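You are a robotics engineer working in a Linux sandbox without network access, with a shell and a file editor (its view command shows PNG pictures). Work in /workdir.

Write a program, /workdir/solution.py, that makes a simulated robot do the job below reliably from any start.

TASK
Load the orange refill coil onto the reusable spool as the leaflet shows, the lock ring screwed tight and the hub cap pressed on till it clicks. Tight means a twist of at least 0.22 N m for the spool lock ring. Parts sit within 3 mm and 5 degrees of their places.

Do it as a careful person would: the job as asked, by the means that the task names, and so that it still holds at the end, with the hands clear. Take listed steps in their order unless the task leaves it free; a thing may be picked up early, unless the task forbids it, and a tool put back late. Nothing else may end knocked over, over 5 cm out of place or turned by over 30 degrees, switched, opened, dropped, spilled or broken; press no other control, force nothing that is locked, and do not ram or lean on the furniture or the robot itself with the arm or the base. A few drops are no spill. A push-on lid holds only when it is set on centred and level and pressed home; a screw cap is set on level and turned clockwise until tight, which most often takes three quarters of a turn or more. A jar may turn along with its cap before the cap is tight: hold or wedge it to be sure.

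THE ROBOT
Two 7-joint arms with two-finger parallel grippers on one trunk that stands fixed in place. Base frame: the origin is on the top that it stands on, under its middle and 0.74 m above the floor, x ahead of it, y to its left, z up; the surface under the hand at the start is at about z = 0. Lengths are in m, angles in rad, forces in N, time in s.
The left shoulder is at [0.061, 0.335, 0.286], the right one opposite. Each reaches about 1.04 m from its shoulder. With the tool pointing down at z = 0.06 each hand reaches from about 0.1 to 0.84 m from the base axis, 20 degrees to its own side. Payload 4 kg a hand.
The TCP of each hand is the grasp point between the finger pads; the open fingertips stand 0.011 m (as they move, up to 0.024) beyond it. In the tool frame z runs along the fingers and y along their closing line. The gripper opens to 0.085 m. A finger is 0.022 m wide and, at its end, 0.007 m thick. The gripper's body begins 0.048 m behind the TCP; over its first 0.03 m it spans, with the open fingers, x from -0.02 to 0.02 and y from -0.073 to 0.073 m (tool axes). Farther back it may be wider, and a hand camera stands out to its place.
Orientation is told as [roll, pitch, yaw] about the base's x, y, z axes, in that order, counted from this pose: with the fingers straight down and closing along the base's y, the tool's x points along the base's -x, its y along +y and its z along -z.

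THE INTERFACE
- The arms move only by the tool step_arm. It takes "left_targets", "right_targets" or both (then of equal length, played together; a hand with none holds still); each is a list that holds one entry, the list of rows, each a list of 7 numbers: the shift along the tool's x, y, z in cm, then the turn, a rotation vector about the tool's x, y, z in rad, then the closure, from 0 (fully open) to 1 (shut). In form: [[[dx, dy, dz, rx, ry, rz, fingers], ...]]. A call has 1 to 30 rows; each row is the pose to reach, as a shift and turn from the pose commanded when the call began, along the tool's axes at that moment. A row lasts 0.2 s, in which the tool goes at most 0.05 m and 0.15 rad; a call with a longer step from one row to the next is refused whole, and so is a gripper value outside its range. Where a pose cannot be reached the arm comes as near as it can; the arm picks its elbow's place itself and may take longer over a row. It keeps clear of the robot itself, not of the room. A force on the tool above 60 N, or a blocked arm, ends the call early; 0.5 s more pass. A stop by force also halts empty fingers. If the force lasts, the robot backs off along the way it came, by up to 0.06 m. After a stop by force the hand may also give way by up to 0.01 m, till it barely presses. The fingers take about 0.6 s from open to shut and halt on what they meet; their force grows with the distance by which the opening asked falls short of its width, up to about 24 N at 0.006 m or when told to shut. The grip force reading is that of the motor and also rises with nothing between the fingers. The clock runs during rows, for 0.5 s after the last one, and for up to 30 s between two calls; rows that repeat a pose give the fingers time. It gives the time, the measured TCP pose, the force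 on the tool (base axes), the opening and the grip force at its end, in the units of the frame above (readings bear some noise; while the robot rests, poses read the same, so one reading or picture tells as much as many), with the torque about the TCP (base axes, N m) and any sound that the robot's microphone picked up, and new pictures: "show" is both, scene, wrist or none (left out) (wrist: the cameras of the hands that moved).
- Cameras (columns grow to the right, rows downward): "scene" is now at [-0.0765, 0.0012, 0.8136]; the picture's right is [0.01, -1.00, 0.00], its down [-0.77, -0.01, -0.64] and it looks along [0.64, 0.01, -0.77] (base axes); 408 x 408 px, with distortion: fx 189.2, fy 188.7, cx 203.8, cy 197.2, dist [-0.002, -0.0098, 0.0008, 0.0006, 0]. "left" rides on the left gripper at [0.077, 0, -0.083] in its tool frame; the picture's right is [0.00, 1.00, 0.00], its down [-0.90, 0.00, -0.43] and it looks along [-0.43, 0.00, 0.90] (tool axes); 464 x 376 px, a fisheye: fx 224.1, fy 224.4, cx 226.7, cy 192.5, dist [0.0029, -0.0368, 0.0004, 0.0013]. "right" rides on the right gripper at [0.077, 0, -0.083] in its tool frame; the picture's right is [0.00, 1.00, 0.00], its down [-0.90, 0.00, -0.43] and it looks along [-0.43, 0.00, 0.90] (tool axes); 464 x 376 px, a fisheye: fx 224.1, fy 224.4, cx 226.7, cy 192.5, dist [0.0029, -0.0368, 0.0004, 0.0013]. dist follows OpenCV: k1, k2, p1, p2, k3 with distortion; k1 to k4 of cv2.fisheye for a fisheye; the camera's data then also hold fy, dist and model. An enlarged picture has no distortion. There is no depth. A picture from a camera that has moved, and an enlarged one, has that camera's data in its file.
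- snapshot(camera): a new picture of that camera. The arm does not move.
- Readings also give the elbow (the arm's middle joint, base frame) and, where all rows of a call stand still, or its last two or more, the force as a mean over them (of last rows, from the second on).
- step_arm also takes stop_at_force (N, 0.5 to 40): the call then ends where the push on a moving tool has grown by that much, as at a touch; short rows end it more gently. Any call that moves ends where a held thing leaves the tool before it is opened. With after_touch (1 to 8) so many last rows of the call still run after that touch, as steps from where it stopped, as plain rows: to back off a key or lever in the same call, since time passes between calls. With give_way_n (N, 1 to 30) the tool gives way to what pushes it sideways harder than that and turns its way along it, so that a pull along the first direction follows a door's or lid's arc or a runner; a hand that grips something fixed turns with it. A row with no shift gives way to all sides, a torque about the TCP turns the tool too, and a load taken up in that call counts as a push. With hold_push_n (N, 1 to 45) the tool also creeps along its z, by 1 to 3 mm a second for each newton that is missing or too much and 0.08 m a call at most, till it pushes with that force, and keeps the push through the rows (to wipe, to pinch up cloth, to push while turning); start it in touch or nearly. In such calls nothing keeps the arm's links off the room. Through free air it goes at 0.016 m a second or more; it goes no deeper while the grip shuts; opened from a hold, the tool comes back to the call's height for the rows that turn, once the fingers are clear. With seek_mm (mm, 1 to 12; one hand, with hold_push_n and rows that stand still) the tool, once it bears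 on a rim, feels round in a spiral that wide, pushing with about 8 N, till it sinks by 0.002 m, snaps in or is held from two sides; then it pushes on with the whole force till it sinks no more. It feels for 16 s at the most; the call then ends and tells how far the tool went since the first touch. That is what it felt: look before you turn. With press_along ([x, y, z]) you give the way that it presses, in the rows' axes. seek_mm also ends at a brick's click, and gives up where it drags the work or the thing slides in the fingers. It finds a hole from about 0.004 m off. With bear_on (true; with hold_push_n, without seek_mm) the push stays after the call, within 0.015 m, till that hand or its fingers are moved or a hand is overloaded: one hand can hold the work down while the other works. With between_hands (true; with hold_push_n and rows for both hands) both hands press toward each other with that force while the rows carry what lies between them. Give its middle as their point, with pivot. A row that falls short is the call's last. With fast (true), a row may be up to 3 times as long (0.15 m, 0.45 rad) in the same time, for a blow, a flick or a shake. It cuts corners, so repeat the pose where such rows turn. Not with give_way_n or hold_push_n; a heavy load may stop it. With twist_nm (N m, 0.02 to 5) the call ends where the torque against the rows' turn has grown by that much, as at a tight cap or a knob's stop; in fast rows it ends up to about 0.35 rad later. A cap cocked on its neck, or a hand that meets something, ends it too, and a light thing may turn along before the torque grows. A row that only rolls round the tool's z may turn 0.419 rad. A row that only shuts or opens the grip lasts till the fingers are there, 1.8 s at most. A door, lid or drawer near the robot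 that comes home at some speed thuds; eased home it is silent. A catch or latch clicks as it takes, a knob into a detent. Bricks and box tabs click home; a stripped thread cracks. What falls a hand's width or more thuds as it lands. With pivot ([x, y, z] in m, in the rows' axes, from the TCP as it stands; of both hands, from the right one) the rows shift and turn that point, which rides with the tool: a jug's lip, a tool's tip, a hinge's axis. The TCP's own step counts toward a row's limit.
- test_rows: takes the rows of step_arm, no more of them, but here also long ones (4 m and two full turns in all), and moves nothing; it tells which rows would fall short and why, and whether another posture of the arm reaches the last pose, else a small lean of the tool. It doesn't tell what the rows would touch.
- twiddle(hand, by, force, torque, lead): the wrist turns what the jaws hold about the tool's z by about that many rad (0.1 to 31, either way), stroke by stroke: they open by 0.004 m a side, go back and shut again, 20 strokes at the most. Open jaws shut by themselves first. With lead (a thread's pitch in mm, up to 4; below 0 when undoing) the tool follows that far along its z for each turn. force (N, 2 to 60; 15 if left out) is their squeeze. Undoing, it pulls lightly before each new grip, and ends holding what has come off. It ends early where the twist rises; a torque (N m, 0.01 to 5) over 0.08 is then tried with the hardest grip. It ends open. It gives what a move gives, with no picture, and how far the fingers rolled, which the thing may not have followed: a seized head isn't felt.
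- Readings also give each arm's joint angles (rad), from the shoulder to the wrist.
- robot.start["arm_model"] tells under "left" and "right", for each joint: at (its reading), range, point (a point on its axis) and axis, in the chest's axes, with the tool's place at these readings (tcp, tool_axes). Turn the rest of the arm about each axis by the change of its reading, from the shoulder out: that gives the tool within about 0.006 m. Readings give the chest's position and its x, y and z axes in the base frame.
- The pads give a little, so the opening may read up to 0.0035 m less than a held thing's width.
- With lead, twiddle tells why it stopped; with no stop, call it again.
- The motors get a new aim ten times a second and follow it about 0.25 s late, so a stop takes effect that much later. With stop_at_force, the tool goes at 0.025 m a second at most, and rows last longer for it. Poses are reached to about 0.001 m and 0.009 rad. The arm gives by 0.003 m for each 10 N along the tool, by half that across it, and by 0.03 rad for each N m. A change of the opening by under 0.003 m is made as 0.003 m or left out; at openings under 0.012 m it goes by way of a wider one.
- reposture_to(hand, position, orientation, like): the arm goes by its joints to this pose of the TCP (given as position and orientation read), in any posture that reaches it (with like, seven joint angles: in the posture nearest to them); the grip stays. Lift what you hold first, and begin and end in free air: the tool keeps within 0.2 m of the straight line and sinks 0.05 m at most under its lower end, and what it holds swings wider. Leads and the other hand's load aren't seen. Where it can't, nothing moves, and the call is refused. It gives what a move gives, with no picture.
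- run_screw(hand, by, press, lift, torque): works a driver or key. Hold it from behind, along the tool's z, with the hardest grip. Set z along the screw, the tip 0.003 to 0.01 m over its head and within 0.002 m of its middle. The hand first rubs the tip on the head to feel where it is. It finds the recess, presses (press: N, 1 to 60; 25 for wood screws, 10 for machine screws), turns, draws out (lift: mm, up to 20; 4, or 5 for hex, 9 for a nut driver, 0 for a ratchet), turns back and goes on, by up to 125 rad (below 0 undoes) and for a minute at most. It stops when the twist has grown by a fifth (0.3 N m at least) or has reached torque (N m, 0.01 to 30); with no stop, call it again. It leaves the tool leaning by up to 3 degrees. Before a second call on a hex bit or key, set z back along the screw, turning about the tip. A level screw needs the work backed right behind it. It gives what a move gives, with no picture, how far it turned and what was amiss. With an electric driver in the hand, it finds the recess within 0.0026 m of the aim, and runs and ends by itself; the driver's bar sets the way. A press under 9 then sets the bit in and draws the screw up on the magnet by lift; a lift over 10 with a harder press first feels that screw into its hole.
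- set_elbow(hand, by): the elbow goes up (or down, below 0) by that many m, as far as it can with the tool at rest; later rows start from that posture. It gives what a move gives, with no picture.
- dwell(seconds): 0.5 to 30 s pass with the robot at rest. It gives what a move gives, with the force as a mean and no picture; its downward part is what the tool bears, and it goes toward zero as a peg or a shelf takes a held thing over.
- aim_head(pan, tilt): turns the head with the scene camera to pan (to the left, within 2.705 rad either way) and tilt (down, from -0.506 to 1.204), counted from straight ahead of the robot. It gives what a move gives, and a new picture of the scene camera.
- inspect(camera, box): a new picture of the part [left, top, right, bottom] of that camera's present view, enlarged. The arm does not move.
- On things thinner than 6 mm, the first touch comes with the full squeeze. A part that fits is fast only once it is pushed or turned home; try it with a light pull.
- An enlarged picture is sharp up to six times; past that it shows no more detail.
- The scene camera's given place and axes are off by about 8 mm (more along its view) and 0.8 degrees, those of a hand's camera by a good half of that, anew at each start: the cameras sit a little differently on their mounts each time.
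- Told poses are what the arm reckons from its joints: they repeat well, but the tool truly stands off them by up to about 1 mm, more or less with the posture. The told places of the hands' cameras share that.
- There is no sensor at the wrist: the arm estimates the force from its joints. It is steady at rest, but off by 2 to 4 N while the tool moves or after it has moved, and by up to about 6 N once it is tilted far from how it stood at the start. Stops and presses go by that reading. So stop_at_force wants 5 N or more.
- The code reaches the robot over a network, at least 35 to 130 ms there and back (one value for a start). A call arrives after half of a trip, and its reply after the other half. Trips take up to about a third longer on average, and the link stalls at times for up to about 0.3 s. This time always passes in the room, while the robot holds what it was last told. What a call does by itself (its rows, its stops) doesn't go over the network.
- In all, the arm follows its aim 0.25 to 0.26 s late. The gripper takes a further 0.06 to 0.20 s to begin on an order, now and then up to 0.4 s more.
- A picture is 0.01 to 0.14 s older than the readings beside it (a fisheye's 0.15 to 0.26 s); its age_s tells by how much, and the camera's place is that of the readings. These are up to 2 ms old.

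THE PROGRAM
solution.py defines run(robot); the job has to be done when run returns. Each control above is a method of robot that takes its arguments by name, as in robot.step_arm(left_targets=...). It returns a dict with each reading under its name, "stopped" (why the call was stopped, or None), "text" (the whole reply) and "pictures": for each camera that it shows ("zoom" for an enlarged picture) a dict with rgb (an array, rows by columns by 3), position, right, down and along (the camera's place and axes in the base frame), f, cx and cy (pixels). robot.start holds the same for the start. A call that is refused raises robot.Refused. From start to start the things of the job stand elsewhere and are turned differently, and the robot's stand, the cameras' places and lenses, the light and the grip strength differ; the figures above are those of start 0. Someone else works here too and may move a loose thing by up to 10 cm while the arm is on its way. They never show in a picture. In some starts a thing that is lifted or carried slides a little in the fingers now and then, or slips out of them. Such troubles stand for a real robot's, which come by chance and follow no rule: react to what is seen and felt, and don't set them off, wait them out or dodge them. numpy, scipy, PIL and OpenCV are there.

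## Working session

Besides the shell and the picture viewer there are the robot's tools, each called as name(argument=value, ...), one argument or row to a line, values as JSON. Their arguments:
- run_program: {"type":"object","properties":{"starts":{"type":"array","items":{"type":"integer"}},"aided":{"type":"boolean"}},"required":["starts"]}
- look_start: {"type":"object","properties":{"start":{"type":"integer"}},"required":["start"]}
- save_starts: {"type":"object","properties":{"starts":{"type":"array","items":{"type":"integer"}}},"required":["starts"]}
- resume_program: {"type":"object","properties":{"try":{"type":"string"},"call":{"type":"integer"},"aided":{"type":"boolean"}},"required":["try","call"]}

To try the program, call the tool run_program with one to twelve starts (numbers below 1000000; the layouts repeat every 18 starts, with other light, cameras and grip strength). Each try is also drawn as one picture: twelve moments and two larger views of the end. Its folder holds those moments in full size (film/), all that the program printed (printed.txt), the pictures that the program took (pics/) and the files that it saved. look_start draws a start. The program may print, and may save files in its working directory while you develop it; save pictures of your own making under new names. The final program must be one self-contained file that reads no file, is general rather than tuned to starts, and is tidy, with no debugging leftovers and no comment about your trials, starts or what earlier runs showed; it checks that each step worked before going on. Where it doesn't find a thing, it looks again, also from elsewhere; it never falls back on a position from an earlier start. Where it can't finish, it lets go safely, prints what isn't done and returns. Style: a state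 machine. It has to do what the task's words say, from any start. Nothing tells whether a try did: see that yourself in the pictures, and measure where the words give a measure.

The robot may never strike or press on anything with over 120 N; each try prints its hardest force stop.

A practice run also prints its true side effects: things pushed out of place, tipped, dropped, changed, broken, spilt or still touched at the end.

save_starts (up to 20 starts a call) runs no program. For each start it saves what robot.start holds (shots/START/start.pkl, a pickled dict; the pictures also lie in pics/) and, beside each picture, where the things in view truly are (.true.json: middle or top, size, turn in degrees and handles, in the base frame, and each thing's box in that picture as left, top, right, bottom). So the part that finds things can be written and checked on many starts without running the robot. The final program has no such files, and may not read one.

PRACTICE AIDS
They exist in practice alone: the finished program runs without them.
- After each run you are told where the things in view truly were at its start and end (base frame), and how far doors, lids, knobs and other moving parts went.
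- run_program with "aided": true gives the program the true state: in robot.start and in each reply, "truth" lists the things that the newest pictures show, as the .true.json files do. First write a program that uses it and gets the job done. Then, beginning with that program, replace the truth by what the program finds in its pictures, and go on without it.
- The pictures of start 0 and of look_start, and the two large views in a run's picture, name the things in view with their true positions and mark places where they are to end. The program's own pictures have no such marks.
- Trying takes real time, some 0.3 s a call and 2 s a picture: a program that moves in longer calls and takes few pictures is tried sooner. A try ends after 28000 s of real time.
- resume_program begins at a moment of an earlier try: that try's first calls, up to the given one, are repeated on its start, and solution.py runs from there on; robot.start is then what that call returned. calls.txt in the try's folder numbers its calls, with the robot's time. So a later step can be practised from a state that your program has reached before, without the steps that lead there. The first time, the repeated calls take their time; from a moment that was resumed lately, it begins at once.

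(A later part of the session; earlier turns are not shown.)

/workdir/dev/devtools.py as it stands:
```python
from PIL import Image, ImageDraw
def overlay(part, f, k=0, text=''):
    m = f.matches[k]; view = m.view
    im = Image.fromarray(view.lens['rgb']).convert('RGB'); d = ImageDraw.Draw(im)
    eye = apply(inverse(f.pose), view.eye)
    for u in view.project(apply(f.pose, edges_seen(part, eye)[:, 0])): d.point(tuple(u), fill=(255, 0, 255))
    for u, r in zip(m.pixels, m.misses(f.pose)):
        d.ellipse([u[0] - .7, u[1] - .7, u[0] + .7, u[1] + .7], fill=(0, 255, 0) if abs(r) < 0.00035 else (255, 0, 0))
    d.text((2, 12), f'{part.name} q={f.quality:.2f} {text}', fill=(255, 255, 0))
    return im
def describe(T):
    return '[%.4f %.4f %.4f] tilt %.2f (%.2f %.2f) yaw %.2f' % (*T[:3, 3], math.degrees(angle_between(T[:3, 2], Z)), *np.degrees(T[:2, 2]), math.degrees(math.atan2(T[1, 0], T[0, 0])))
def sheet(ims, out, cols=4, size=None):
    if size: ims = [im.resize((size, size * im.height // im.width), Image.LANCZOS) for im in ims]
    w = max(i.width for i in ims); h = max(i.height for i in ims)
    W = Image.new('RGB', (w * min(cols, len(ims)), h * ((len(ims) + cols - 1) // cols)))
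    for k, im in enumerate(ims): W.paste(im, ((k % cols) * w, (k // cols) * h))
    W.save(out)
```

```bash
cd /workdir; ls; ls dev runs; wc -l dev/*.py; cat dev/p1_vision.py
```

```text
dev
pics
runs
shots
solution.py
start0
dev:
base.py
build.sh
cal_left.pkl
cal_right.pkl
devtools.py
hooks.py
m1.py
m2.py
m3.py
m4.py
meas.py
mont.py
p1_vision.py
p2_arm.py
p3_task.py
t1.py

runs:
002_start0
003_start0
004_start0
005_start6
006_start6
007_start0
   73 dev/base.py
   18 dev/devtools.py
   34 dev/hooks.py
   50 dev/m1.py
   50 dev/m2.py
   31 dev/m3.py
   34 dev/m4.py
   33 dev/meas.py
   16 dev/mont.py
  506 dev/p1_vision.py
  152 dev/p2_arm.py
  251 dev/p3_task.py
   29 dev/t1.py
 1277 total
"""Refill a filament spool: coil, top flange, lock ring, desiccant capsule, hub cap.

The parts are found by colour and shape, and measured by fitting their edges to
enlarged pictures. A state machine (class Refill) takes them in the leaflet's order.
Lengths are in m, angles in rad, and poses are 4 x 4 matrices in the base frame.
"""
import math
from dataclasses import dataclass, field

import cv2
import numpy as np
from scipy.ndimage import map_coordinates
from scipy.spatial.transform import Rotation

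# ---------------------------------------------------------------- geometry

X, Y, Z = np.eye(3)


def turn(vector):
    return Rotation.from_rotvec(vector).as_matrix()


def turn_vector(axes):
    return Rotation.from_matrix(axes).as_rotvec()


def frame(position=(0, 0, 0), axes=np.eye(3)):
    pose = np.eye(4)
    pose[:3, :3], pose[:3, 3] = axes, position
    return pose


def spin(angle):
    return frame(axes=turn(angle * Z))


def inverse(pose):
    return frame(-pose[:3, :3].T @ pose[:3, 3], pose[:3, :3].T)


def apply(pose, points):
    return np.asarray(points) @ pose[:3, :3].T + pose[:3, 3]


def unit(vectors):
    return vectors / (np.linalg.norm(vectors, axis=-1, keepdims=True) + 1e-12)


def swing(a, b):
    """The shortest turn that takes direction a to direction b, as a rotation vector."""
    axis = np.cross(a, b)
    return unit(axis) * math.atan2(np.linalg.norm(axis), np.dot(a, b))


def angle_between(a, b):
    return math.atan2(np.linalg.norm(np.cross(a, b)), np.dot(a, b))


def wrap(angle, period=2 * math.pi):
    return (angle + period / 2) % period - period / 2


def circle(radius, height, angles):
    angles = np.asarray(angles, float)
    return np.stack([radius * np.cos(angles), radius * np.sin(angles), np.full(angles.shape, height)], -1)


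# ---------------------------------------------------------------- the parts
# A part's frame has its origin in the middle of its underside and z along its axis.
# Edges are arrays of rows: point, direction of the edge, direction out of the part.

ROUND = np.radians(np.arange(0, 360, 3.0))
SPOKES = np.radians(np.arange(30, 360, 60))


def arc(radius, height, outward, gaps=(), gap=0.0):
    angles = ROUND[[all(abs(wrap(a - g)) > gap for g in gaps) for a in ROUND]]
    return np.stack([circle(radius, height, angles), circle(1, 0, angles + math.pi / 2),
                     outward * circle(1, 0, angles)], 1)


def line(start, end, outward, count=8):
    points = np.linspace(start, end, count)
    return np.stack(np.broadcast_arrays(points, unit(points[-1] - points[0]), np.asarray(outward)), 1)


def repeat(edges, angles):
    return np.concatenate([edges @ turn(a * Z).T for a in angles])


def sector_sides(inner, outer, height, half_angle):
    """The two sides of a sector that is cut out of a face, round the x axis."""
    return np.concatenate([line(circle(inner, height, s * half_angle), circle(outer, height, s * half_angle), -s * Y)
                           for s in (-1, 1)])


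def wheel_edges():
    spoke = np.concatenate([line((0.038, s * 0.005, 0.004), (0.056, s * 0.005, 0.004), s * Y) for s in (-1, 1)])
    return np.concatenate([arc(0.066, 0.004, 1), arc(0.0578, 0.004, -1, SPOKES, 0.13),
                           arc(0.036, 0.004, 1, SPOKES, 0.2)[::2], repeat(spoke, SPOKES)])


def key_edges():
    sides = [line((0.021, s * 0.003, 0.0565), (0.026, s * 0.003, 0.0565), s * Y) for s in (-1, 1)]
    flanks = [line((0.027, s * 0.003, 0.047), (0.027, s * 0.003, 0.055), s * Y) for s in (-1, 1)]
    return repeat(np.concatenate(sides + flanks), (0, math.pi))


NO_EDGES = np.zeros((0, 3, 3))
SLOTS = repeat(sector_sides(0.021, 0.0275, 0.014, 0.183), (0, math.pi))
TIES = repeat(sector_sides(0.035, 0.054, 0.0424, 0.072), np.radians([0, 120, 240]))


@dataclass(eq=False)
class Part:
    name: str
    colour: str
    radius: float
    height: float
    seat: float = 0.0           # height of its underside over the spool body's, once it is fitted
    order: int = 0              # seats per turn; 0 for a round part
    profile: tuple = ()         # (radius, height) corners of a convex outline
    bore: float = 0.0           # radius of a hole that is seen through
    edges: np.ndarray = field(default_factory=NO_EDGES.copy)
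    marks: np.ndarray = field(default_factory=NO_EDGES.copy)   # edges that tell how it is turned
    solids: tuple = ()          # (radius, bottom, top) of the cylinders that it fills
    grip_width: float = 0.0     # between the pads
    grip_depth: float = 0.0     # of the fingertips, below its top
    grip_offset: float = 0.0    # of the grip from its axis


BODY = Part('spool body', 'white', 0.066, 0.078, order=2, marks=key_edges(),
            edges=np.concatenate([wheel_edges(), arc(0.0158, 0.078, -1)]),
            solids=((0.066, 0, 0.004), (0.0304, 0, 0.045), (0.0203, 0, 0.074), (0.0179, 0, 0.078)))
COIL = Part('refill coil', 'orange', 0.056, 0.042, seat=0.004, order=3, marks=TIES,
            profile=((0.056, 0), (0.056, 0.042)), edges=arc(0.033, 0.042, -1), solids=((0.056, 0, 0.042),),
            grip_width=0.027, grip_depth=0.013, grip_offset=0.0425)
FLANGE = Part('top flange', 'white', 0.066, 0.014, seat=0.046, order=2, marks=SLOTS,
              edges=np.concatenate([wheel_edges(), arc(0.0205, 0.014, -1, (0, math.pi), 0.22)]),
              solids=((0.066, 0, 0.004), (0.028, 0, 0.014)), grip_width=0.056, grip_depth=0.0085)
RING = Part('lock ring', 'teal', 0.028, 0.012, seat=0.060, bore=0.0205,
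            profile=((0.0278, 0), (0.0278, 0.0113), (0.027, 0.012)), solids=((0.028, 0, 0.012),),
            grip_width=0.056, grip_depth=0.010)
CAPSULE = Part('desiccant capsule', 'yellow', 0.015, 0.052, seat=0.034,
               profile=((0.0135, 0), (0.015, 0.0015), (0.015, 0.0505), (0.0133, 0.052)), solids=((0.015, 0, 0.052),),
               grip_width=0.030, grip_depth=0.014)
CAP = Part('hub cap', 'teal', 0.0213, 0.018, seat=0.075,
           profile=((0.0213, 0), (0.0213, 0.0168), (0.020, 0.018)), solids=((0.0213, 0, 0.018),),
           grip_width=0.0426, grip_depth=0.013)
STEPS = (COIL, FLANGE, RING, CAPSULE, CAP)

BOARD_TOP = 0.009
BOARD_HALF = (0.14, 0.39)
RAILS = np.array([(x, y + side, 0.008) for y in (0.19, 0.25) for side in (-0.004, 0, 0.004)
                  for x in np.linspace(-0.07, 0.07, 36)])


def outline(profile, eye):
    """The outline of a convex turned shape, as it is seen from eye."""
    corners = np.concatenate([circle(r, z, ROUND) for r, z in profile])
    middle = corners.mean(0)
    rays = (corners - eye) @ turn(swing(Z, middle - eye))
    flat = (1000 * rays[:, :2] / rays[:, 2:]).astype(np.float32)
    order = cv2.convexHull(flat, returnPoints=False)[:, 0]
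    order = np.r_[order, order[0]]
    hull = corners[order]
    way = np.r_[0, np.cumsum(np.linalg.norm(np.diff(flat[order], axis=0), axis=1))]
    at = np.linspace(0, way[-1], 160, endpoint=False)
    points = np.stack([np.interp(at, way, hull[:, i]) for i in range(3)], 1)
    along = unit(np.diff(hull, axis=0))[np.searchsorted(way, at, side='right') - 1]
    outward = unit(np.cross(points - eye, along))
    outward *= np.sign(np.sum(outward * (points - middle), 1, keepdims=True))
    return np.stack([points, along, outward], 1)


def hole_outline(part, eye):
    """The edge of what is seen through a part's bore."""
    edges = []
    for height, other in ((0, part.height), (part.height, 0)):
        rim = arc(part.bore, height, -1)
        crossing = rim[:, 0] + (eye - rim[:, 0]) * (other - height) / (eye[2] - height + 1e-9)
        edges.append(rim[np.hypot(*crossing[:, :2].T) < part.bore - 0.0003])
    return np.concatenate(edges)


def behind(points, eye, solids):
    """Which points are hidden from eye by upright cylinders round the z axis."""
    hidden = np.zeros(len(points), bool)
    rays = eye - points
    for radius, bottom, top in solids:
        ends = (np.array([[bottom], [top - 1e-4]]) - points[:, 2]) / (rays[:, 2] + 1e-9)
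        first, last = np.maximum(ends.min(0), 0), np.minimum(ends.max(0), 1)
        nearest = -np.sum(points[:, :2] * rays[:, :2], 1) / (np.sum(rays[:, :2] ** 2, 1) + 1e-12)
        passing = points[:, :2] + np.clip(nearest, first, last)[:, None] * rays[:, :2]
        hidden |= (last > first) & (np.hypot(*passing.T) < radius + 0.0006)
    return hidden


def edges_seen(part, eye, with_marks=True):
    edges = np.concatenate([part.edges, part.marks if with_marks and part is not BODY else NO_EDGES])
    edges = [edges[~behind(edges[:, 0], eye, part.solids)]]
    if part.profile:
        edges.append(outline(part.profile, eye))
    if part.bore:
        edges.append(hole_outline(part, eye))
    return np.concatenate(edges)


def surface(part):
    """Points on the rims and sides of a part."""
    return np.concatenate([circle(r, z, ROUND[::2 if r > 0.04 else 5]) for r, bottom, top in part.solids
                           for z in np.linspace(bottom, top, 2 + int((top - bottom) / 0.015))])


# ---------------------------------------------------------------- pictures

def ramp(value, zero, one):
    return np.clip((value - zero) / (one - zero), 0, 1)


def likeness(rgb, colour):
    """From 0 to 1, how well each pixel matches a colour."""
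    red, green, blue = np.moveaxis(rgb, -1, 0)
    level = rgb.max(-1) + 12
    if colour == 'white':
        return np.sqrt((0.2 * red + 0.3 * green + 0.5 * blue) / 255) * 1.6
    if colour == 'teal':
        return ramp((green - red) / level, 0.16, 0.36) * ramp((blue - red) / level, 0.05, 0.2)
    if colour == 'yellow':
        return ramp((green - blue) / level, 0.27, 0.47) * ramp(green / (red + 1), 0.56, 0.66) * ramp(red - green, -10, 0)
    if colour == 'orange':
        return ramp((red - green) / level, 0.24, 0.42)
    return ramp((red - blue) / level, 0.05, 0.2)     # wood


def finger_reach(width):
    """How far the fingertips stand beyond the TCP; the fingers swing on links as they shut."""
    return math.sqrt(0.0575 ** 2 - (width / 2 - 0.0055) ** 2) - 0.033


class View:
    """A picture and the camera that took it. A hand's camera is placed by the tool's pose and the hand's mount."""

    def __init__(self, picture, hand=None):
        self.lens = picture
        self.rgb = cv2.GaussianBlur(picture['rgb'].astype(np.float32), (0, 0), 0.8)
        self.hand = hand
        self.colours = {}
        if hand:
            self.base, self.width = hand.pose, hand.width
        else:
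            axes = np.stack([picture['right'], picture['down'], picture['along']], 1)
            self.base = frame(picture['position'], Rotation.from_matrix(axes).as_matrix())

    @property
    def camera(self):
        return self.base @ self.hand.mount if self.hand else self.base

    @property
    def eye(self):
        return self.camera[:3, 3]

    def colour(self, name):
        if name not in self.colours:
            self.colours[name] = likeness(self.rgb, name)
        return self.colours[name]

    def project(self, points, camera=None):
        return lens_image(self.lens, apply(inverse(self.camera if camera is None else camera), points))

    def shows(self, points, margin=3):
        """Which points lie in the picture and are not hidden by the camera's own hand."""
        pixels = self.project(points)
        height, width = self.rgb.shape[:2]
        seen = np.all((pixels > margin) & (pixels < (width - 1 - margin, height - 1 - margin)), -1)
        seen &= unit(points - self.eye) @ self.camera[:3, 2] > 0.45
        if self.hand:
            eye = self.hand.mount[:3, 3]
            rays = apply(inverse(self.base), points) - eye
            for x in (0.021, 0.012, 0.004, -0.004, -0.012):
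                share = (x - eye[0]) / (rays[..., 0] + 1e-9)
                side = np.abs(eye[1] + share * rays[..., 1]) - self.width / 2
                back = finger_reach(self.width) - (eye[2] + share * rays[..., 2])
                finger = (x < 0.02) & (back > -0.002) & (side > -0.0005) & (side < 0.011 + 0.5 * back)
                seen &= ~((share > 0) & (share < 1) & (finger | (back > 0.036)))
        return seen


def lens_image(lens, points):
    """Pixels of points that are given in the camera's axes."""
    flat, depth = points[..., :2], points[..., 2:]
    if lens.get('model') == 'fisheye':
        k = lens['dist']
        off = np.arctan2(np.linalg.norm(flat, axis=-1, keepdims=True), depth)
        flat = unit(flat) * off * (1 + k[0] * off ** 2 + k[1] * off ** 4 + k[2] * off ** 6 + k[3] * off ** 8)
    else:
        flat = flat / np.maximum(depth, 1e-3)
        if lens.get('model') == 'radial':
            k = lens['dist']
            square = np.minimum(np.sum(flat ** 2, -1, keepdims=True), 3)
            flat = flat * (1 + k[0] * square + k[1] * square ** 2)
    return flat * (lens['f'], lens.get('fy', lens['f'])) + (lens['cx'], lens['cy'])


def sample(image, pixels):
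    if image.ndim == 3:
        return np.stack([sample(image[..., i], pixels) for i in range(3)], -1)
    return map_coordinates(image, [pixels[..., 1], pixels[..., 0]], order=1, mode='nearest')


# ---------------------------------------------------------------- finding parts roughly

CELL = 0.002
WORK_AREA = ((0.31, -0.66), (0.82, 0.66))


def plan(view, colour, height, area):
    """A colour of the picture mapped onto a level plane; gives the map and its cells' places."""
    (x0, y0), (x1, y1) = area
    places = np.stack(np.meshgrid(np.arange(x0, x1, CELL), np.arange(y0, y1, CELL), [height], indexing='ij'), -1)[:, :, 0]
    seen = view.shows(places)
    values = sample(view.colour(colour), view.project(places))
    filler = np.median(values[seen]) if colour == 'white' and seen.any() else 0
    return np.where(seen, values, filler).astype(np.float32), places


def find_blobs(view, part, area):
    """Middles of the patches that have a part's colour and about its size, the likeliest first."""
    values, places = plan(view, part.colour, BOARD_TOP + part.height / 2, area)
    mask = cv2.morphologyEx((values > 0.5).astype(np.uint8), cv2.MORPH_CLOSE, np.ones((6, 6) if part is COIL else (2, 2)))
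    found = []
    for contour in cv2.findContours(mask, cv2.RETR_EXTERNAL, cv2.CHAIN_APPROX_NONE)[0]:
        patch = cv2.fillConvexPoly(np.zeros_like(mask), cv2.convexHull(contour), 1) > 0
        middle = places[patch].mean(0)
        ray = view.eye - middle
        expected = math.pi * part.radius ** 2 + 2 * part.radius * part.height * np.hypot(*ray[:2]) / ray[2]
        size = patch.sum() * CELL ** 2 / expected
        if 0.35 < size < 3:
            core = np.linalg.norm(places - middle, axis=-1) < 0.008
            wrong_core = part.colour == 'teal' and (mask[core].mean() < 0.5) != bool(part.bore)
            found.append((abs(math.log(size)) + wrong_core, middle))
    return [middle for _, middle in sorted(found, key=lambda item: item[0])]


def find_wheels(view, area):
    """Poses of the white six-spoked wheels in a picture, the clearest first."""
    (x0, y0), (x1, y1) = area
    reach = 0.074
    values, places = plan(view, 'white', BOARD_TOP + 0.006, ((x0 - reach, y0 - reach), (x1 + reach, y1 + reach)))
    half = round(reach / CELL)
    x, y = np.mgrid[-half:half + 1, -half:half + 1] * CELL
    radius, bearing = np.hypot(x, y), np.arctan2(y, x)
    used = (radius > 0.04) & (radius < reach)
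    angles = np.radians(np.arange(-30, 30, 5))
    scores = []
    for angle in angles:
        spoke = np.abs(radius * np.sin(wrap(bearing - angle - SPOKES[0], math.pi / 3))) < 0.005
        white = (radius < 0.066) & ((radius > 0.058) | spoke)
        pattern = cv2.GaussianBlur(white.astype(np.float32), (0, 0), 1.0)
        pattern = np.where(used, pattern - pattern[used].mean(), 0).astype(np.float32)
        scores.append(cv2.matchTemplate(values, pattern / np.linalg.norm(pattern), cv2.TM_CCORR))
    weights = used.astype(np.float32)
    spread = cv2.matchTemplate(values ** 2, weights, cv2.TM_CCORR) \
        - cv2.matchTemplate(values, weights, cv2.TM_CCORR) ** 2 / used.sum()
    best = np.max(scores, 0) / np.sqrt(np.maximum(spread, 0) + 0.004 * used.sum())
    found = []
    while best.max() > 0.3 and len(found) < 4:
        row, column = np.unravel_index(best.argmax(), best.shape)
        angle = angles[np.argmax([score[row, column] for score in scores])]
        found.append(frame(places[row + half, column + half] - 0.004 * Z) @ spin(angle))
        cv2.circle(best, (int(column), int(row)), round(0.06 / CELL), 0, -1)
    return found


# ---------------------------------------------------------------- measuring parts

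FREE = np.array([0.02, 0.02, 0.01, 0.3, 0.3, 0.1])       # how far a fit may stray: shift, then turn
STANDING = np.array([0.02, 0.02, 1e-6, 1e-6, 1e-6, 0.05])
COARSE = (0.009, 0.007, 0.005, 0.003, 0.002, 0.001, 0.0007)
FINE = (0.004, 0.002, 0.001, 0.0007)


@dataclass
class Matches:
    view: View
    points: np.ndarray      # on the part, in its frame
    pixels: np.ndarray      # where the picture has the edge
    normals: np.ndarray     # across the edge, in m per pixel
    sought: int             # how many points should have been seen

    def misses(self, pose, camera=None):
        return np.sum((self.view.project(apply(pose, self.points), camera) - self.pixels) * self.normals, 1)


def edge_pixels(edges, pose, view):
    """Pixels of edge points, the picture's directions out of the part there, and the scale in pixels per m."""
    at, along, out = (view.project(apply(pose, edges[:, 0] + step)) for step in (0, 1e-4 * edges[:, 1], 1e-4 * edges[:, 2]))
    normals = unit((along - at)[:, ::-1] * (1, -1))
    normals *= np.where(np.sum(normals * (out - at), 1, keepdims=True) < 0, -1, 1)
    return at, normals, view.lens['f'] / (apply(inverse(view.camera), pose[:3, 3])[2] if 'model' not in view.lens
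                                          else np.linalg.norm(pose[:3, 3] - view.eye))


def match(part, pose, view, reach, hiders=(), with_marks=True):
    """Looks across each edge of the part for the place where the picture has it."""
    eye = apply(inverse(pose), view.eye)
    edges = edges_seen(part, eye, with_marks)
    edges = edges[view.shows(apply(pose, edges[:, 0])) & ~behind(edges[:, 0], eye, hiders)]
    at, normals, scale = edge_pixels(edges, pose, view)
    span = math.ceil(min(max(reach * abs(scale), 2.5), 80))
    steps = np.arange(-span - 1.5, span + 1.6, 0.5)
    across = at[:, None] + steps[:, None] * normals[:, None]
    values = sample(view.colour(part.colour), across)
    drops = values[:, :-6] - values[:, 6:]
    if part.colour != 'white' and reach < 0.0025:
        # Walls seen at a grazing angle mirror their surroundings, so near the fit any edge counts.
        colours = sample(view.rgb, across)
        change = np.linalg.norm(colours[:, :-6] - colours[:, 6:], axis=-1) / (colours[:, 3:-3].mean(-1) + 30)
        drops = drops + 2.5 * np.minimum(change, 0.2)
    drops *= 1 - 0.3 * np.abs(steps[3:-3]) / span
    at = at + steps[3:-3][drops.argmax(1)][:, None] * normals
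    steps = np.arange(-2.5, 2.6, 0.5)
    colours = sample(view.rgb, at[:, None] + steps[:, None] * normals[:, None])
    change = np.linalg.norm(colours[:, 2:] - colours[:, :-2], axis=-1)
    change = np.maximum(change - 0.6 * change.max(1, keepdims=True), 0) + 1e-6
    at = at + (change @ steps[1:-1] / change.sum(1))[:, None] * normals
    good = drops.max(1) > (0.08 if part.colour == 'white' else 0.22)
    return Matches(view, edges[good, 0], at[good], normals[good] / scale, len(edges))


def refine(misses, values, freedom, tolerance):
    """Robust Gauss-Newton steps on misses(values); freedom is how far each value may stray from zero."""
    for _ in range(4):
        now = misses(values)
        slopes = np.stack([(misses(values + step) - now) / 1e-5 for step in 1e-5 * np.eye(len(values))], 1)
        weights = 1 / (1 + (now / tolerance) ** 2) / (4 * tolerance) ** 2
        values = values - np.linalg.solve(slopes.T * weights @ slopes + np.diag(freedom ** -2.0),
                                          slopes.T @ (weights * now) + values / freedom ** 2)
    return values


def nudged(pose, values, pivot=(0, 0, 0)):
    return pose @ frame(values[:3] + pivot, turn(values[3:6])) @ frame(-np.asarray(pivot))


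@dataclass
class Fit:
    pose: np.ndarray
    quality: float          # share of the part's edges that the pictures have where they should be
    matches: list

    @property
    def good(self):
        return self.quality > 0.55


def fit(part, guess, views, reaches=COARSE, freedom=FREE, hiders=(), with_marks=True):
    """The pose near guess at which the part's edges agree best with the pictures."""
    values, pivot = np.zeros(6), Z * (part.height / 2 if part.profile else 0.004)
    for reach in reaches:
        found = [match(part, nudged(guess, values, pivot), view, reach, hiders, with_marks) for view in views]
        values = refine(lambda v: np.concatenate([m.misses(nudged(guess, v, pivot)) for m in found]),
                        values, freedom, reach / 4)
    pose = nudged(guess, values, pivot)
    hits = sum(np.sum(np.abs(m.misses(pose)) < np.maximum(0.00035, 0.8 * np.hypot(*m.normals.T))) for m in found)
    return Fit(pose, hits / max(sum(m.sought for m in found), 40), found)


def best_turn(part, pose, views, angles):
    """Turns a pose about its axis to where the part's keys, slots or ties show most clearly."""
    def contrast(turned):
        changes = [np.zeros(1)]
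        for view in views:
            hidden = behind(part.marks[:, 0], apply(inverse(turned), view.eye), part.solids)
            marks = part.marks[view.shows(apply(turned, part.marks[:, 0])) & ~hidden]
            at, normals, scale = edge_pixels(marks, turned, view)
            across = max(2.0, 0.0008 * scale) * normals
            changes.append(np.linalg.norm(sample(view.rgb, at - across) - sample(view.rgb, at + across), axis=1))
        return np.mean(np.sqrt(np.concatenate(changes)))
    return max((pose @ spin(angle) for angle in angles), key=contrast)


def fit_marked(part, guess, views, **options):
    """Fits a part whose turn about its axis is not known yet."""
    found = fit(part, guess, views, with_marks=False, **options)
    if not part.order:
        return found
    angles = np.radians(np.arange(0, 120, 1.0) if part is COIL else (0, 60, 120))
    return fit(part, best_turn(part, found.pose, views, angles), views, **{**options, 'reaches': FINE})


def calibrate(hand, fits, body):
    """Finds the camera's mount and the spool body's pose from fits to pictures taken all round it."""
    mount = hand.mount
    found = [m for item in fits for m in item.matches]
    freedom = np.r_[STANDING, 0.01, 0.01, 0.01, 0.02, 0.02, 0.02]
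    values = np.zeros(12)

    def misses(v):
        return np.concatenate([m.misses(nudged(body, v), m.view.base @ nudged(mount, v[6:])) for m in found])

    for tolerance in (0.01, 0.002, 0.0005, 0.0002):
        values = refine(misses, values, freedom, tolerance)
    hand.mount = nudged(mount, values[6:])
    return nudged(body, values), np.median(np.abs(misses(values)))
```

```bash
cd /workdir; cat dev/p2_arm.py; cat dev/hooks.py; cat dev/build.sh
```

```text
# ---------------------------------------------------------------- the arms

FULL_OPENING = 0.085
POINTING_DOWN = np.diag([-1.0, 1.0, -1.0])
WRIST_MIDDLE = 2.5      # yaw of the left hand with its last joint mid-range; the right one is its mirror image
WRIST_SPAN = 2.4        # how far either way from there the hand is asked to turn
TRAVEL_HEIGHT = 0.16


class Setback(Exception):
    """A step did not go as it should."""


class Link:
    """Calls the robot and keeps its latest readings and the sounds that it heard."""

    def __init__(self, robot):
        self.robot = robot
        self.readings = robot.start
        self.heard = ''

    def call(self, control, **arguments):
        reply = getattr(self.robot, control)(**arguments)
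        if 'left_position' in reply:
            self.readings = reply
        self.heard += ' '.join(line for line in reply['text'].lower().splitlines() if 'sound' in line or 'heard' in line)
        return reply

    def enlarge(self, camera, lens, pixels):
        """An enlarged picture of the square round some pixels."""
        height, width = lens['rgb'].shape[:2]
        half = np.clip(np.ptp(pixels, axis=0).max() / 2, 20, height / 2 - 1)
        middle = np.clip((pixels.min(0) + pixels.max(0)) / 2, half, (width - half, height - half))
        box = [int(v) for v in np.r_[middle - half, middle + half]]
        return self.call('inspect', camera=camera, box=box)['pictures']['zoom']


class Hand:
    """One arm with its gripper and camera."""

    def __init__(self, link, name):
        self.link, self.name = link, name
        self.side = 1 if name == 'left' else -1
        self.lens = link.readings['pictures'][name]
        self.mount = inverse(self.pose) @ View(self.lens).camera
        self.aim = self.pose
        self.opening = FULL_OPENING
        self.home = self.pose, self.read('joint angles')

    def read(self, what):
        return self.link.readings[f'{self.name}_{what}']

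    @property
    def pose(self):
        return frame(self.read('position'), Rotation.from_euler('xyz', self.read('orientation')).as_matrix() @ POINTING_DOWN)

    @property
    def width(self):
        return self.read('grip_width')

    @property
    def force(self):
        return np.array(self.read('force'))

    def upright(self, position, twist=0.0):
        """A pose with the fingers straight down; twist is counted from the middle of the wrist's range."""
        return frame(position, turn((self.side * WRIST_MIDDLE + twist) * Z) @ POINTING_DOWN)

    def twist_and_lean(self, pose):
        lean = swing(-Z, pose[:3, 2])
        level = turn(-lean) @ pose[:3, :3] @ POINTING_DOWN
        return wrap(math.atan2(level[1, 0], level[0, 0]) - self.side * WRIST_MIDDLE), lean

    def twist(self, pose):
        return self.twist_and_lean(pose)[0]

    def path(self, start, goal, step):
        """Poses on the straight way to goal; the wrist turns through the middle of its range, never past its ends."""
        (twist0, lean0), (twist1, lean1) = self.twist_and_lean(start), self.twist_and_lean(goal)
        shift = goal[:3, 3] - start[:3, 3]
        turning = abs(twist1 - twist0) + np.linalg.norm(lean1 - lean0)
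        count = max(1, math.ceil(np.linalg.norm(shift) / step), math.ceil(turning / 0.14))
        return [frame(start[:3, 3] + s * shift, turn(lean0 + s * (lean1 - lean0))
                      @ self.upright((0, 0, 0), twist0 + s * (twist1 - twist0))[:3, :3])
                for s in np.arange(1, count + 1) / count]

    def play(self, poses, **options):
        """Sends the hand through poses. Tells whether it got to the last one without a stop."""
        closure = float(np.clip(1 - self.opening / FULL_OPENING, 0, 1))
        for first in range(0, len(poses), 21):
            stretch = poses[first:first + 21]
            steps = [inverse(self.aim) @ pose for pose in stretch]
            rows = [[*map(float, 100 * step[:3, 3]), *map(float, turn_vector(step[:3, :3])), closure] for step in steps]
            reply = self.link.call('step_arm', **{f'{self.name}_targets': [rows]}, **options)
            if reply['stopped'] or f'{self.name} hand out of reach' in reply['text']:
                self.aim = self.pose
                return False
            self.aim = self.pose if 'hold_push_n' in options else stretch[-1]
        return True

    def glide(self, *goals, step=0.035, **options):
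        poses = [self.aim]
        for goal in goals:
            poses += self.path(poses[-1], goal, step)
        return self.play(poses[1:] + poses[-1:], **options)

    def go(self, *goals, step=0.035, within=0.0015):
        """Moves through free air to the last goal, and corrects what it misses it by."""
        if not self.glide(*goals, step=step):
            raise Setback(f'the {self.name} hand did not get where it was sent')
        for _ in range(3):
            miss = inverse(goals[-1]) @ self.pose
            if np.linalg.norm(miss[:3, 3]) + 0.05 * np.linalg.norm(turn_vector(miss[:3, :3])) < within:
                break
            self.aim = self.pose
            self.glide(goals[-1])

    def travel(self, goal, height=TRAVEL_HEIGHT, step=0.035, within=0.0015):
        """Goes up, across and down to goal."""
        def raised(pose):
            return frame(Z * max(0, height - pose[2, 3])) @ pose
        self.go(raised(self.aim), raised(goal), goal, step=step, within=within)

    def back_off(self, distance, step=0.015):
        self.glide(self.aim @ frame(-distance * Z), step=step)

    def set_opening(self, opening):
        self.opening = min(opening, FULL_OPENING)
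        self.play([self.aim] * 2)

    def park(self):
        self.travel(self.upright((0.42, self.side * 0.44, 0.30), np.clip(self.twist(self.aim), -1.5, 1.5)), height=0.2)

    def wide_view(self):
        return View(self.link.call('snapshot', camera=self.name)['pictures'][self.name], self)

    def close_view(self, points):
        """An enlarged picture that takes in the given points."""
        pixels = lens_image(self.lens, apply(inverse(self.pose @ self.mount), points))
        return View(self.link.enlarge(self.name, self.lens, pixels), self)


def hand_points(opening):
    """Points on the outside of the fingers, the gripper's body and the camera, in the tool's frame."""
    tip = finger_reach(opening)
    finger = [(0, 0), (0.008, 0), (0.014, 0.010), (0.020, 0.022), (0.027, 0.036), (0.033, 0.048)]
    points = [(x, side * (opening / 2 + out), tip - back) for x in (-0.011, 0, 0.011) for side in (-1, 1) for out, back in finger]
    points += [(x, y, -0.048) for x in (-0.02, 0.02) for y in np.linspace(-0.073, 0.073, 9)]
    points += [(x, y, -0.068) for x in (0.055, 0.08, 0.105) for y in (-0.025, 0, 0.025)]
    return np.array(points)

# ---- development hooks
import pickle, traceback
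np.set_printoptions(precision=4, suppress=True, linewidth=200)
_SHOWN, _FITS, _LINK = [], [], []
def log(*a): print('#', *[round(float(x), 4) if isinstance(x, (float, np.floating)) else x for x in a])
def show(tag, part, f):
    log(tag, part.name, describe(f.pose), 'q %.2f' % f.quality, f'[{len(_SHOWN)}]')
    _SHOWN.append(overlay(part, f, 0, f'{tag} {len(_SHOWN)}'))
    v = f.matches[0].view
    _FITS.append(dict(tag=tag, part=part.name, pose=f.pose, q=f.quality, pic=v.lens, base=v.base, mount=v.hand.mount if v.hand else None, width=getattr(v, 'width', None), hand=v.hand.name if v.hand else None))
_call = Link.call
_N = [0]
def _logged(self, control, **a):
    r = _call(self, control, **a); _N[0] += 1
    hs = [h for h in ('left', 'right') if h + '_targets' in a or a.get('hand') == h] or (['left', 'right'] if control == 'dwell' else [])
    for h in hs:
        extra = [l for l in r['text'].split('\n') if not l.startswith(('time_s', 'left_', 'right_', 'chest', 'head p', 'left joints', 'right joints'))]
        opts = {k: v for k, v in a.items() if not k.endswith('targets') and k != 'hand'}
        print(f'  {_N[0]} {control[:5]} {h[0]} t={r["time_s"]}', r[h + '_position'], r[h + '_orientation'], 'F', r[h + '_force'], 'T', r[h + '_wrist_torque'], 'w', r[h + '_grip_width'], 'q3 %.1f q7 %.1f ez %.2f' % (r[h + '_joint angles'][2], r[h + '_joint angles'][6], r[h + '_elbow'][2]), opts or '', extra or '')
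    if r.get('truth') and control == 'inspect' and a['camera'] != 'scene' and _LINK and _LINK[0].todo:
        for t in r['truth']:
            if _LINK[0].part.name in t['name'] and _LINK[0].spool is not None: print('    TRUE', t['name'], t['centre'], 'yaw', t['yaw'], 'tilt', t['tilt'], t['foot_top_z'])
    return r
Link.call = _logged
def run(robot):
    job = Refill(robot); _LINK.append(job)
    try:
        job.run()
    except Exception:
        traceback.print_exc(file=__import__('sys').stdout)
    if _SHOWN: sheet(_SHOWN, 'fits.png', 6, 310)
    pickle.dump(_FITS, open('fits.pkl', 'wb'))

#!/bin/bash
cd /workdir/dev
if [ "$1" = clean ]; then cat p1_vision.py p2_arm.py p3_task.py > ../solution.py
else cat p1_vision.py p2_arm.py p3_task.py devtools.py hooks.py $1 > ../solution.py; fi
python3 -m py_compile ../solution.py && rm -rf ../__pycache__
```

```bash
cd /workdir; cat dev/p3_task.py; cat dev/devtools.py
```

```text
# ---------------------------------------------------------------- the job

def around(point, reach):
    return (point[0] - reach, point[1] - reach), (point[0] + reach, point[1] + reach)


def tilt(pose, other=np.eye(4)):
    return angle_between(pose[:3, 2], other[:3, 2])


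class Refill:
    """The job as a state machine: each state is a method that returns the next one."""

    def __init__(self, robot):
        self.link = Link(robot)
        self.left, self.right = Hand(self.link, 'left'), Hand(self.link, 'right')
        self.hand = self.right
        self.scene_lens = None
        self.scene_error = np.zeros(3)
        self.spool = self.board = None
        self.todo = list(STEPS)
        self.places = {}
        self.grip = self.seat = None

    @property
    def part(self):
        return self.todo[0]

    def run(self):
        state = self.find_spool
        while state:
            state = state()

    def overview(self):
        for hand in (self.left, self.right):
            hand.park()
        if self.scene_lens is None:
            self.scene_lens = self.link.call('aim_head', pan=0.0, tilt=0.85)['pictures']['scene']
        (x0, y0), (x1, y1) = WORK_AREA
        views = []
        for ys in ((y0, 0.12), (-0.12, y1)):
            pixels = View(self.scene_lens).project(np.array([(x, y, 0) for x in (x0, x1) for y in ys]))
            view = View(self.link.enlarge('scene', self.scene_lens, pixels))
            view.base = frame(-self.scene_error) @ view.base
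            views.append(view)
        return views

    def find_spool(self):
        views = self.overview()
        wheels = sorted((w for view in views for w in find_wheels(view, WORK_AREA)), key=lambda w: abs(w[1, 3]))
        rough = wheels[0][:3, 3]
        for hand in (self.left, self.right):
            self.spool = self.calibrate(hand, rough if self.spool is None else self.spool[:3, 3])
            hand.park()
        self.scene_error = (rough - self.spool[:3, 3]) * (1, 1, 0)
        self.board = self.spool
        return self.find_part

    def calibrate(self, hand, middle):
        fits = []
        for twist, aside, height in ((-1.6, 0, 0.15), (0, 0, 0.15), (1.6, 0, 0.15), (0.8, 0.06, 0.14)):
            hand.travel(hand.upright((*middle[:2], height), hand.side * twist) @ frame(-aside * X), height=0.14)
            view = hand.close_view(middle + circle(0.075 if fits else 0.095, 0.02, ROUND))
            guess = find_wheels(view, around(middle, 0.04))[0]
            if fits:
                guess = max((guess @ spin(a) for a in SPOKES - SPOKES[0]), key=lambda g: g[:3, 0] @ fits[0].pose[:3, 0])
            fits.append(fit(BODY, guess, [view]))
            middle = fits[-1].pose[:3, 3]
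        heading = fits[0].pose[:3, 0]
        body, miss = calibrate(hand, fits, frame((*middle[:2], BOARD_TOP)) @ spin(math.atan2(heading[1], heading[0])))
        body = best_turn(BODY, body, [item.matches[0].view for item in fits], np.radians([-60, 0, 60]))
        log('calibrated', hand.name, describe(body), miss, hand.mount[:3, 3])
        return body

    def candidates(self, views, part, area):
        if part is FLANGE:
            found = [w for view in views for w in find_wheels(view, area)]
        else:
            found = [frame(m - Z * part.height / 2) for view in views for m in find_blobs(view, part, area)]
        return [pose for pose in found if np.linalg.norm(pose[:2, 3] - self.spool[:2, 3]) > 0.085]

    def find_part(self):
        views = self.overview()
        for part in self.todo:
            found = self.candidates(views, part, WORK_AREA)
            log('overview', part.name, [f[:2, 3].round(3) for f in found])
            if found:
                self.places[part] = found[0]
        part, rough = self.part, self.places[self.part][:3, 3]
        hand = self.hand = self.left if rough[1] > self.spool[1, 3] + 0.03 else self.right
        hand.travel(hand.upright((*rough[:2], TRAVEL_HEIGHT), hand.twist(hand.aim)))
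        guess = self.candidates([hand.wide_view()], part, around(rough, 0.12))[0]
        view = hand.close_view(apply(guess, 1.3 * surface(part)))
        guesses = [guess]
        if part is CAPSULE:
            guesses += [guess @ spin(a) @ frame(Z * part.radius, turn(X * math.pi / 2)) @ frame(-Z * part.height / 2)
                        for a in np.radians(np.arange(0, 180, 30))]
        found = max((fit_marked(part, g, [view]) for g in guesses), key=lambda f: f.quality)
        show('found', part, found)
        self.places[part] = found.pose
        return self.pick

    def obstacles(self):
        points = [apply(pose, surface(part)) for part, pose in self.places.items() if part is not self.part]
        return np.concatenate(points + [apply(self.spool, surface(BODY)), apply(self.board, RAILS)])

    def choose_grip(self):
        part, hand, pose = self.part, self.hand, self.places[self.part]
        obstacles = self.obstacles()
        obstacles = obstacles[np.linalg.norm(obstacles[:, :2] - pose[:2, 3], axis=1) < 0.2]
        outside = np.concatenate([hand_points(part.grip_width), hand_points(part.grip_width + 0.016)])
        options = []
        for side in (-1, 1) if part.grip_offset else (0,):
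            for angle in np.radians(np.arange(0, 360, 5)):
                tool = spin(angle) @ frame((0, side * part.grip_offset, part.height - part.grip_depth
                                            + finger_reach(part.grip_width)), POINTING_DOWN)
                points = apply(pose @ tool, outside)
                room = 1.0
                if len(obstacles):
                    gaps = points[:, None] - obstacles
                    room = np.sqrt(np.min(gaps[..., 0] ** 2 + gaps[..., 1] ** 2 + np.maximum(gaps[..., 2], 0) ** 2))
                on_board = np.all(np.abs(apply(inverse(self.board), points)[:, :2]) < np.add(BOARD_HALF, 0.002), 1)
                above = np.min(points[:, 2] - BOARD_TOP * on_board)
                cost = 400 * max(0, 0.006 - room) + 30 * max(0, 0.02 - room) + 800 * max(0, 0.0015 - above)
                twist = hand.twist(pose @ tool)
                cost += 0.03 * abs(twist - hand.twist(hand.aim)) + 20 * max(0, abs(twist) - WRIST_SPAN + 0.3)
                if part is FLANGE:
                    cost += 3 * max(0, abs(math.sin(angle)) - 0.7)
                seat = self.spool @ frame(part.seat * Z)
                if part.order:
                    seat = min((seat @ spin(2 * math.pi * k / part.order) for k in range(part.order)),
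                               key=lambda s: abs(hand.twist(s @ tool)))
                    cost += 0.03 * abs(hand.twist(seat @ tool) - twist)
                else:
                    seat = seat @ spin((WRIST_SPAN if part is RING else twist) - hand.twist(seat @ tool))
                options.append((cost, tool, seat, room, above))
        cost, tool, self.seat, room, above = min(options, key=lambda option: option[0])
        log('grip', cost, room, above, hand.twist(pose @ tool), hand.twist(self.seat @ tool))
        return tool

    def pick(self):
        part, hand = self.part, self.hand
        tool = self.choose_grip()
        hand.opening = min(part.grip_width + 0.016, FULL_OPENING)
        hand.travel(self.places[part] @ tool @ frame(-0.04 * Z), height=0.13)
        found = fit(part, self.places[part], [hand.close_view(apply(self.places[part], 1.15 * surface(part)))], FINE)
        show('again', part, found)
        hand.glide(found.pose @ tool, step=0.01, stop_at_force=10)
        hand.set_opening(0.0)
        self.grip = inverse(hand.pose) @ found.pose
        hand.back_off(0.02, step=0.007)
        return self.carry

    def measure_grip(self, reaches):
        part, hand = self.part, self.hand
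        guess = hand.pose @ self.grip
        found = fit(part, guess, [hand.close_view(apply(guess, 1.15 * surface(part)))], reaches)
        show('held', part, found)
        log('   grip change', describe(inverse(guess) @ found.pose))
        self.grip = inverse(hand.pose) @ found.pose

    def over_seat(self, height):
        return frame(height * Z) @ self.seat @ inverse(self.grip)

    def carry(self):
        part, hand = self.part, self.hand
        self.measure_grip(COARSE)
        clear = (0.086 if part is CAP else BODY.height) + 0.008 - part.seat
        goal = self.over_seat(clear)
        hand.travel(goal, height=goal[2, 3] + 0.005, step=0.025)
        self.measure_grip(FINE)
        hand.go(self.over_seat(clear), within=0.0005)
        return getattr(self, 'fit_' + part.name.split()[-1])

    def let_go(self):
        hand = self.hand
        hand.set_opening(hand.width + 0.012)
        hand.glide(frame(Z * (TRAVEL_HEIGHT - hand.aim[2, 3])) @ hand.aim, step=0.015)

    def fit_coil(self):
        hand = self.hand
        for h in (0.044, 0.038, 0.034, 0.030, 0.026, 0.022):
            if not hand.glide(self.over_seat(h), step=0.003, stop_at_force=12):
                break
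        self.link.call('dwell', seconds=0.5)
        self.measure_grip(FINE)
        outward = -np.sign(self.grip[1, 3]) * Y
        hand.opening = hand.width + 0.005
        hand.play([hand.aim @ frame(0.0015 * outward)] * 3)
        hand.glide(frame(Z * (TRAVEL_HEIGHT - hand.aim[2, 3])) @ hand.aim, step=0.015)
        return self.check

    def fit_flange(self):
        for h in (0.02, 0.008, 0.002, -0.001):
            if not self.hand.glide(self.over_seat(h), step=0.004, stop_at_force=10):
                break
        self.let_go()
        return self.check

    def fit_ring(self):
        hand = self.hand
        hand.glide(self.over_seat(0.0), step=0.002, stop_at_force=8)
        self.link.call('dwell', seconds=0.5)
        self.measure_grip(FINE)
        for k in range(8):
            goal = hand.aim @ spin(0.6)
            ok = hand.play(hand.path(hand.aim, goal, 0.01), twist_nm=0.4, hold_push_n=6)
            log('ring z', (hand.pose @ self.grip)[2, 3] - self.seat[2, 3])
            if not ok:
                break
        self.link.call('dwell', seconds=0.5)
        self.let_go()
        return self.check

    def fit_capsule(self):
        self.hand.glide(self.over_seat(0.0075), step=0.004, stop_at_force=10)
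        self.let_go()
        return self.check

    def fit_cap(self):
        hand = self.hand
        hand.glide(self.over_seat(-0.001), step=0.002, stop_at_force=8)
        log('cap z', (hand.pose @ self.grip)[2, 3] - self.seat[2, 3])
        for force in (15, 25, 35, 45):
            hand.play([hand.aim] * 8, hold_push_n=force)
            log('cap z', (hand.pose @ self.grip)[2, 3] - self.seat[2, 3])
        self.let_go()
        return self.check

    def check(self):
        part, hand = self.part, self.hand
        hand.opening = FULL_OPENING
        hand.go(hand.upright((*self.spool[:2, 3], 0.18), hand.twist(hand.aim)))
        view = hand.close_view(apply(self.spool, np.concatenate([circle(0.07, z, ROUND) for z in (0, 0.06)])))
        stack = [(r, b + p.seat, t + p.seat) for p in STEPS[:STEPS.index(part) + 1] for r, b, t in p.solids]
        body = fit(BODY, self.spool, [view], FINE, STANDING, hiders=stack)
        show('spool', BODY, body)
        found = fit(part, self.seat, [view], COARSE, hiders=[(r, b - part.seat, t - part.seat) for r, b, t in BODY.solids[2:]])
        show('seated', part, found)
        log('   off seat', describe(inverse(self.seat) @ found.pose))
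        if body.good:
            self.spool = body.pose
        self.places[part] = self.spool @ frame(part.seat * Z)
        self.todo.pop(0)
        return self.find_part if self.todo else None


def run(robot):
    Refill(robot).run()
from PIL import Image, ImageDraw
def overlay(part, f, k=0, text=''):
    m = f.matches[k]; view = m.view
    im = Image.fromarray(view.lens['rgb']).convert('RGB'); d = ImageDraw.Draw(im)
    eye = apply(inverse(f.pose), view.eye)
    for u in view.project(apply(f.pose, edges_seen(part, eye)[:, 0])): d.point(tuple(u), fill=(255, 0, 255))
    for u, r in zip(m.pixels, m.misses(f.pose)):
        d.ellipse([u[0] - .7, u[1] - .7, u[0] + .7, u[1] + .7], fill=(0, 255, 0) if abs(r) < 0.00035 else (255, 0, 0))
    d.text((2, 12), f'{part.name} q={f.quality:.2f} {text}', fill=(255, 255, 0))
    return im
def describe(T):
    return '[%.4f %.4f %.4f] tilt %.2f (%.2f %.2f) yaw %.2f' % (*T[:3, 3], math.degrees(angle_between(T[:3, 2], Z)), *np.degrees(T[:2, 2]), math.degrees(math.atan2(T[1, 0], T[0, 0])))
def sheet(ims, out, cols=4, size=None):
    if size: ims = [im.resize((size, size * im.height // im.width), Image.LANCZOS) for im in ims]
    w = max(i.width for i in ims); h = max(i.height for i in ims)
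    W = Image.new('RGB', (w * min(cols, len(ims)), h * ((len(ims) + cols - 1) // cols)))
    for k, im in enumerate(ims): W.paste(im, ((k % cols) * w, (k // cols) * h))
    W.save(out)
```

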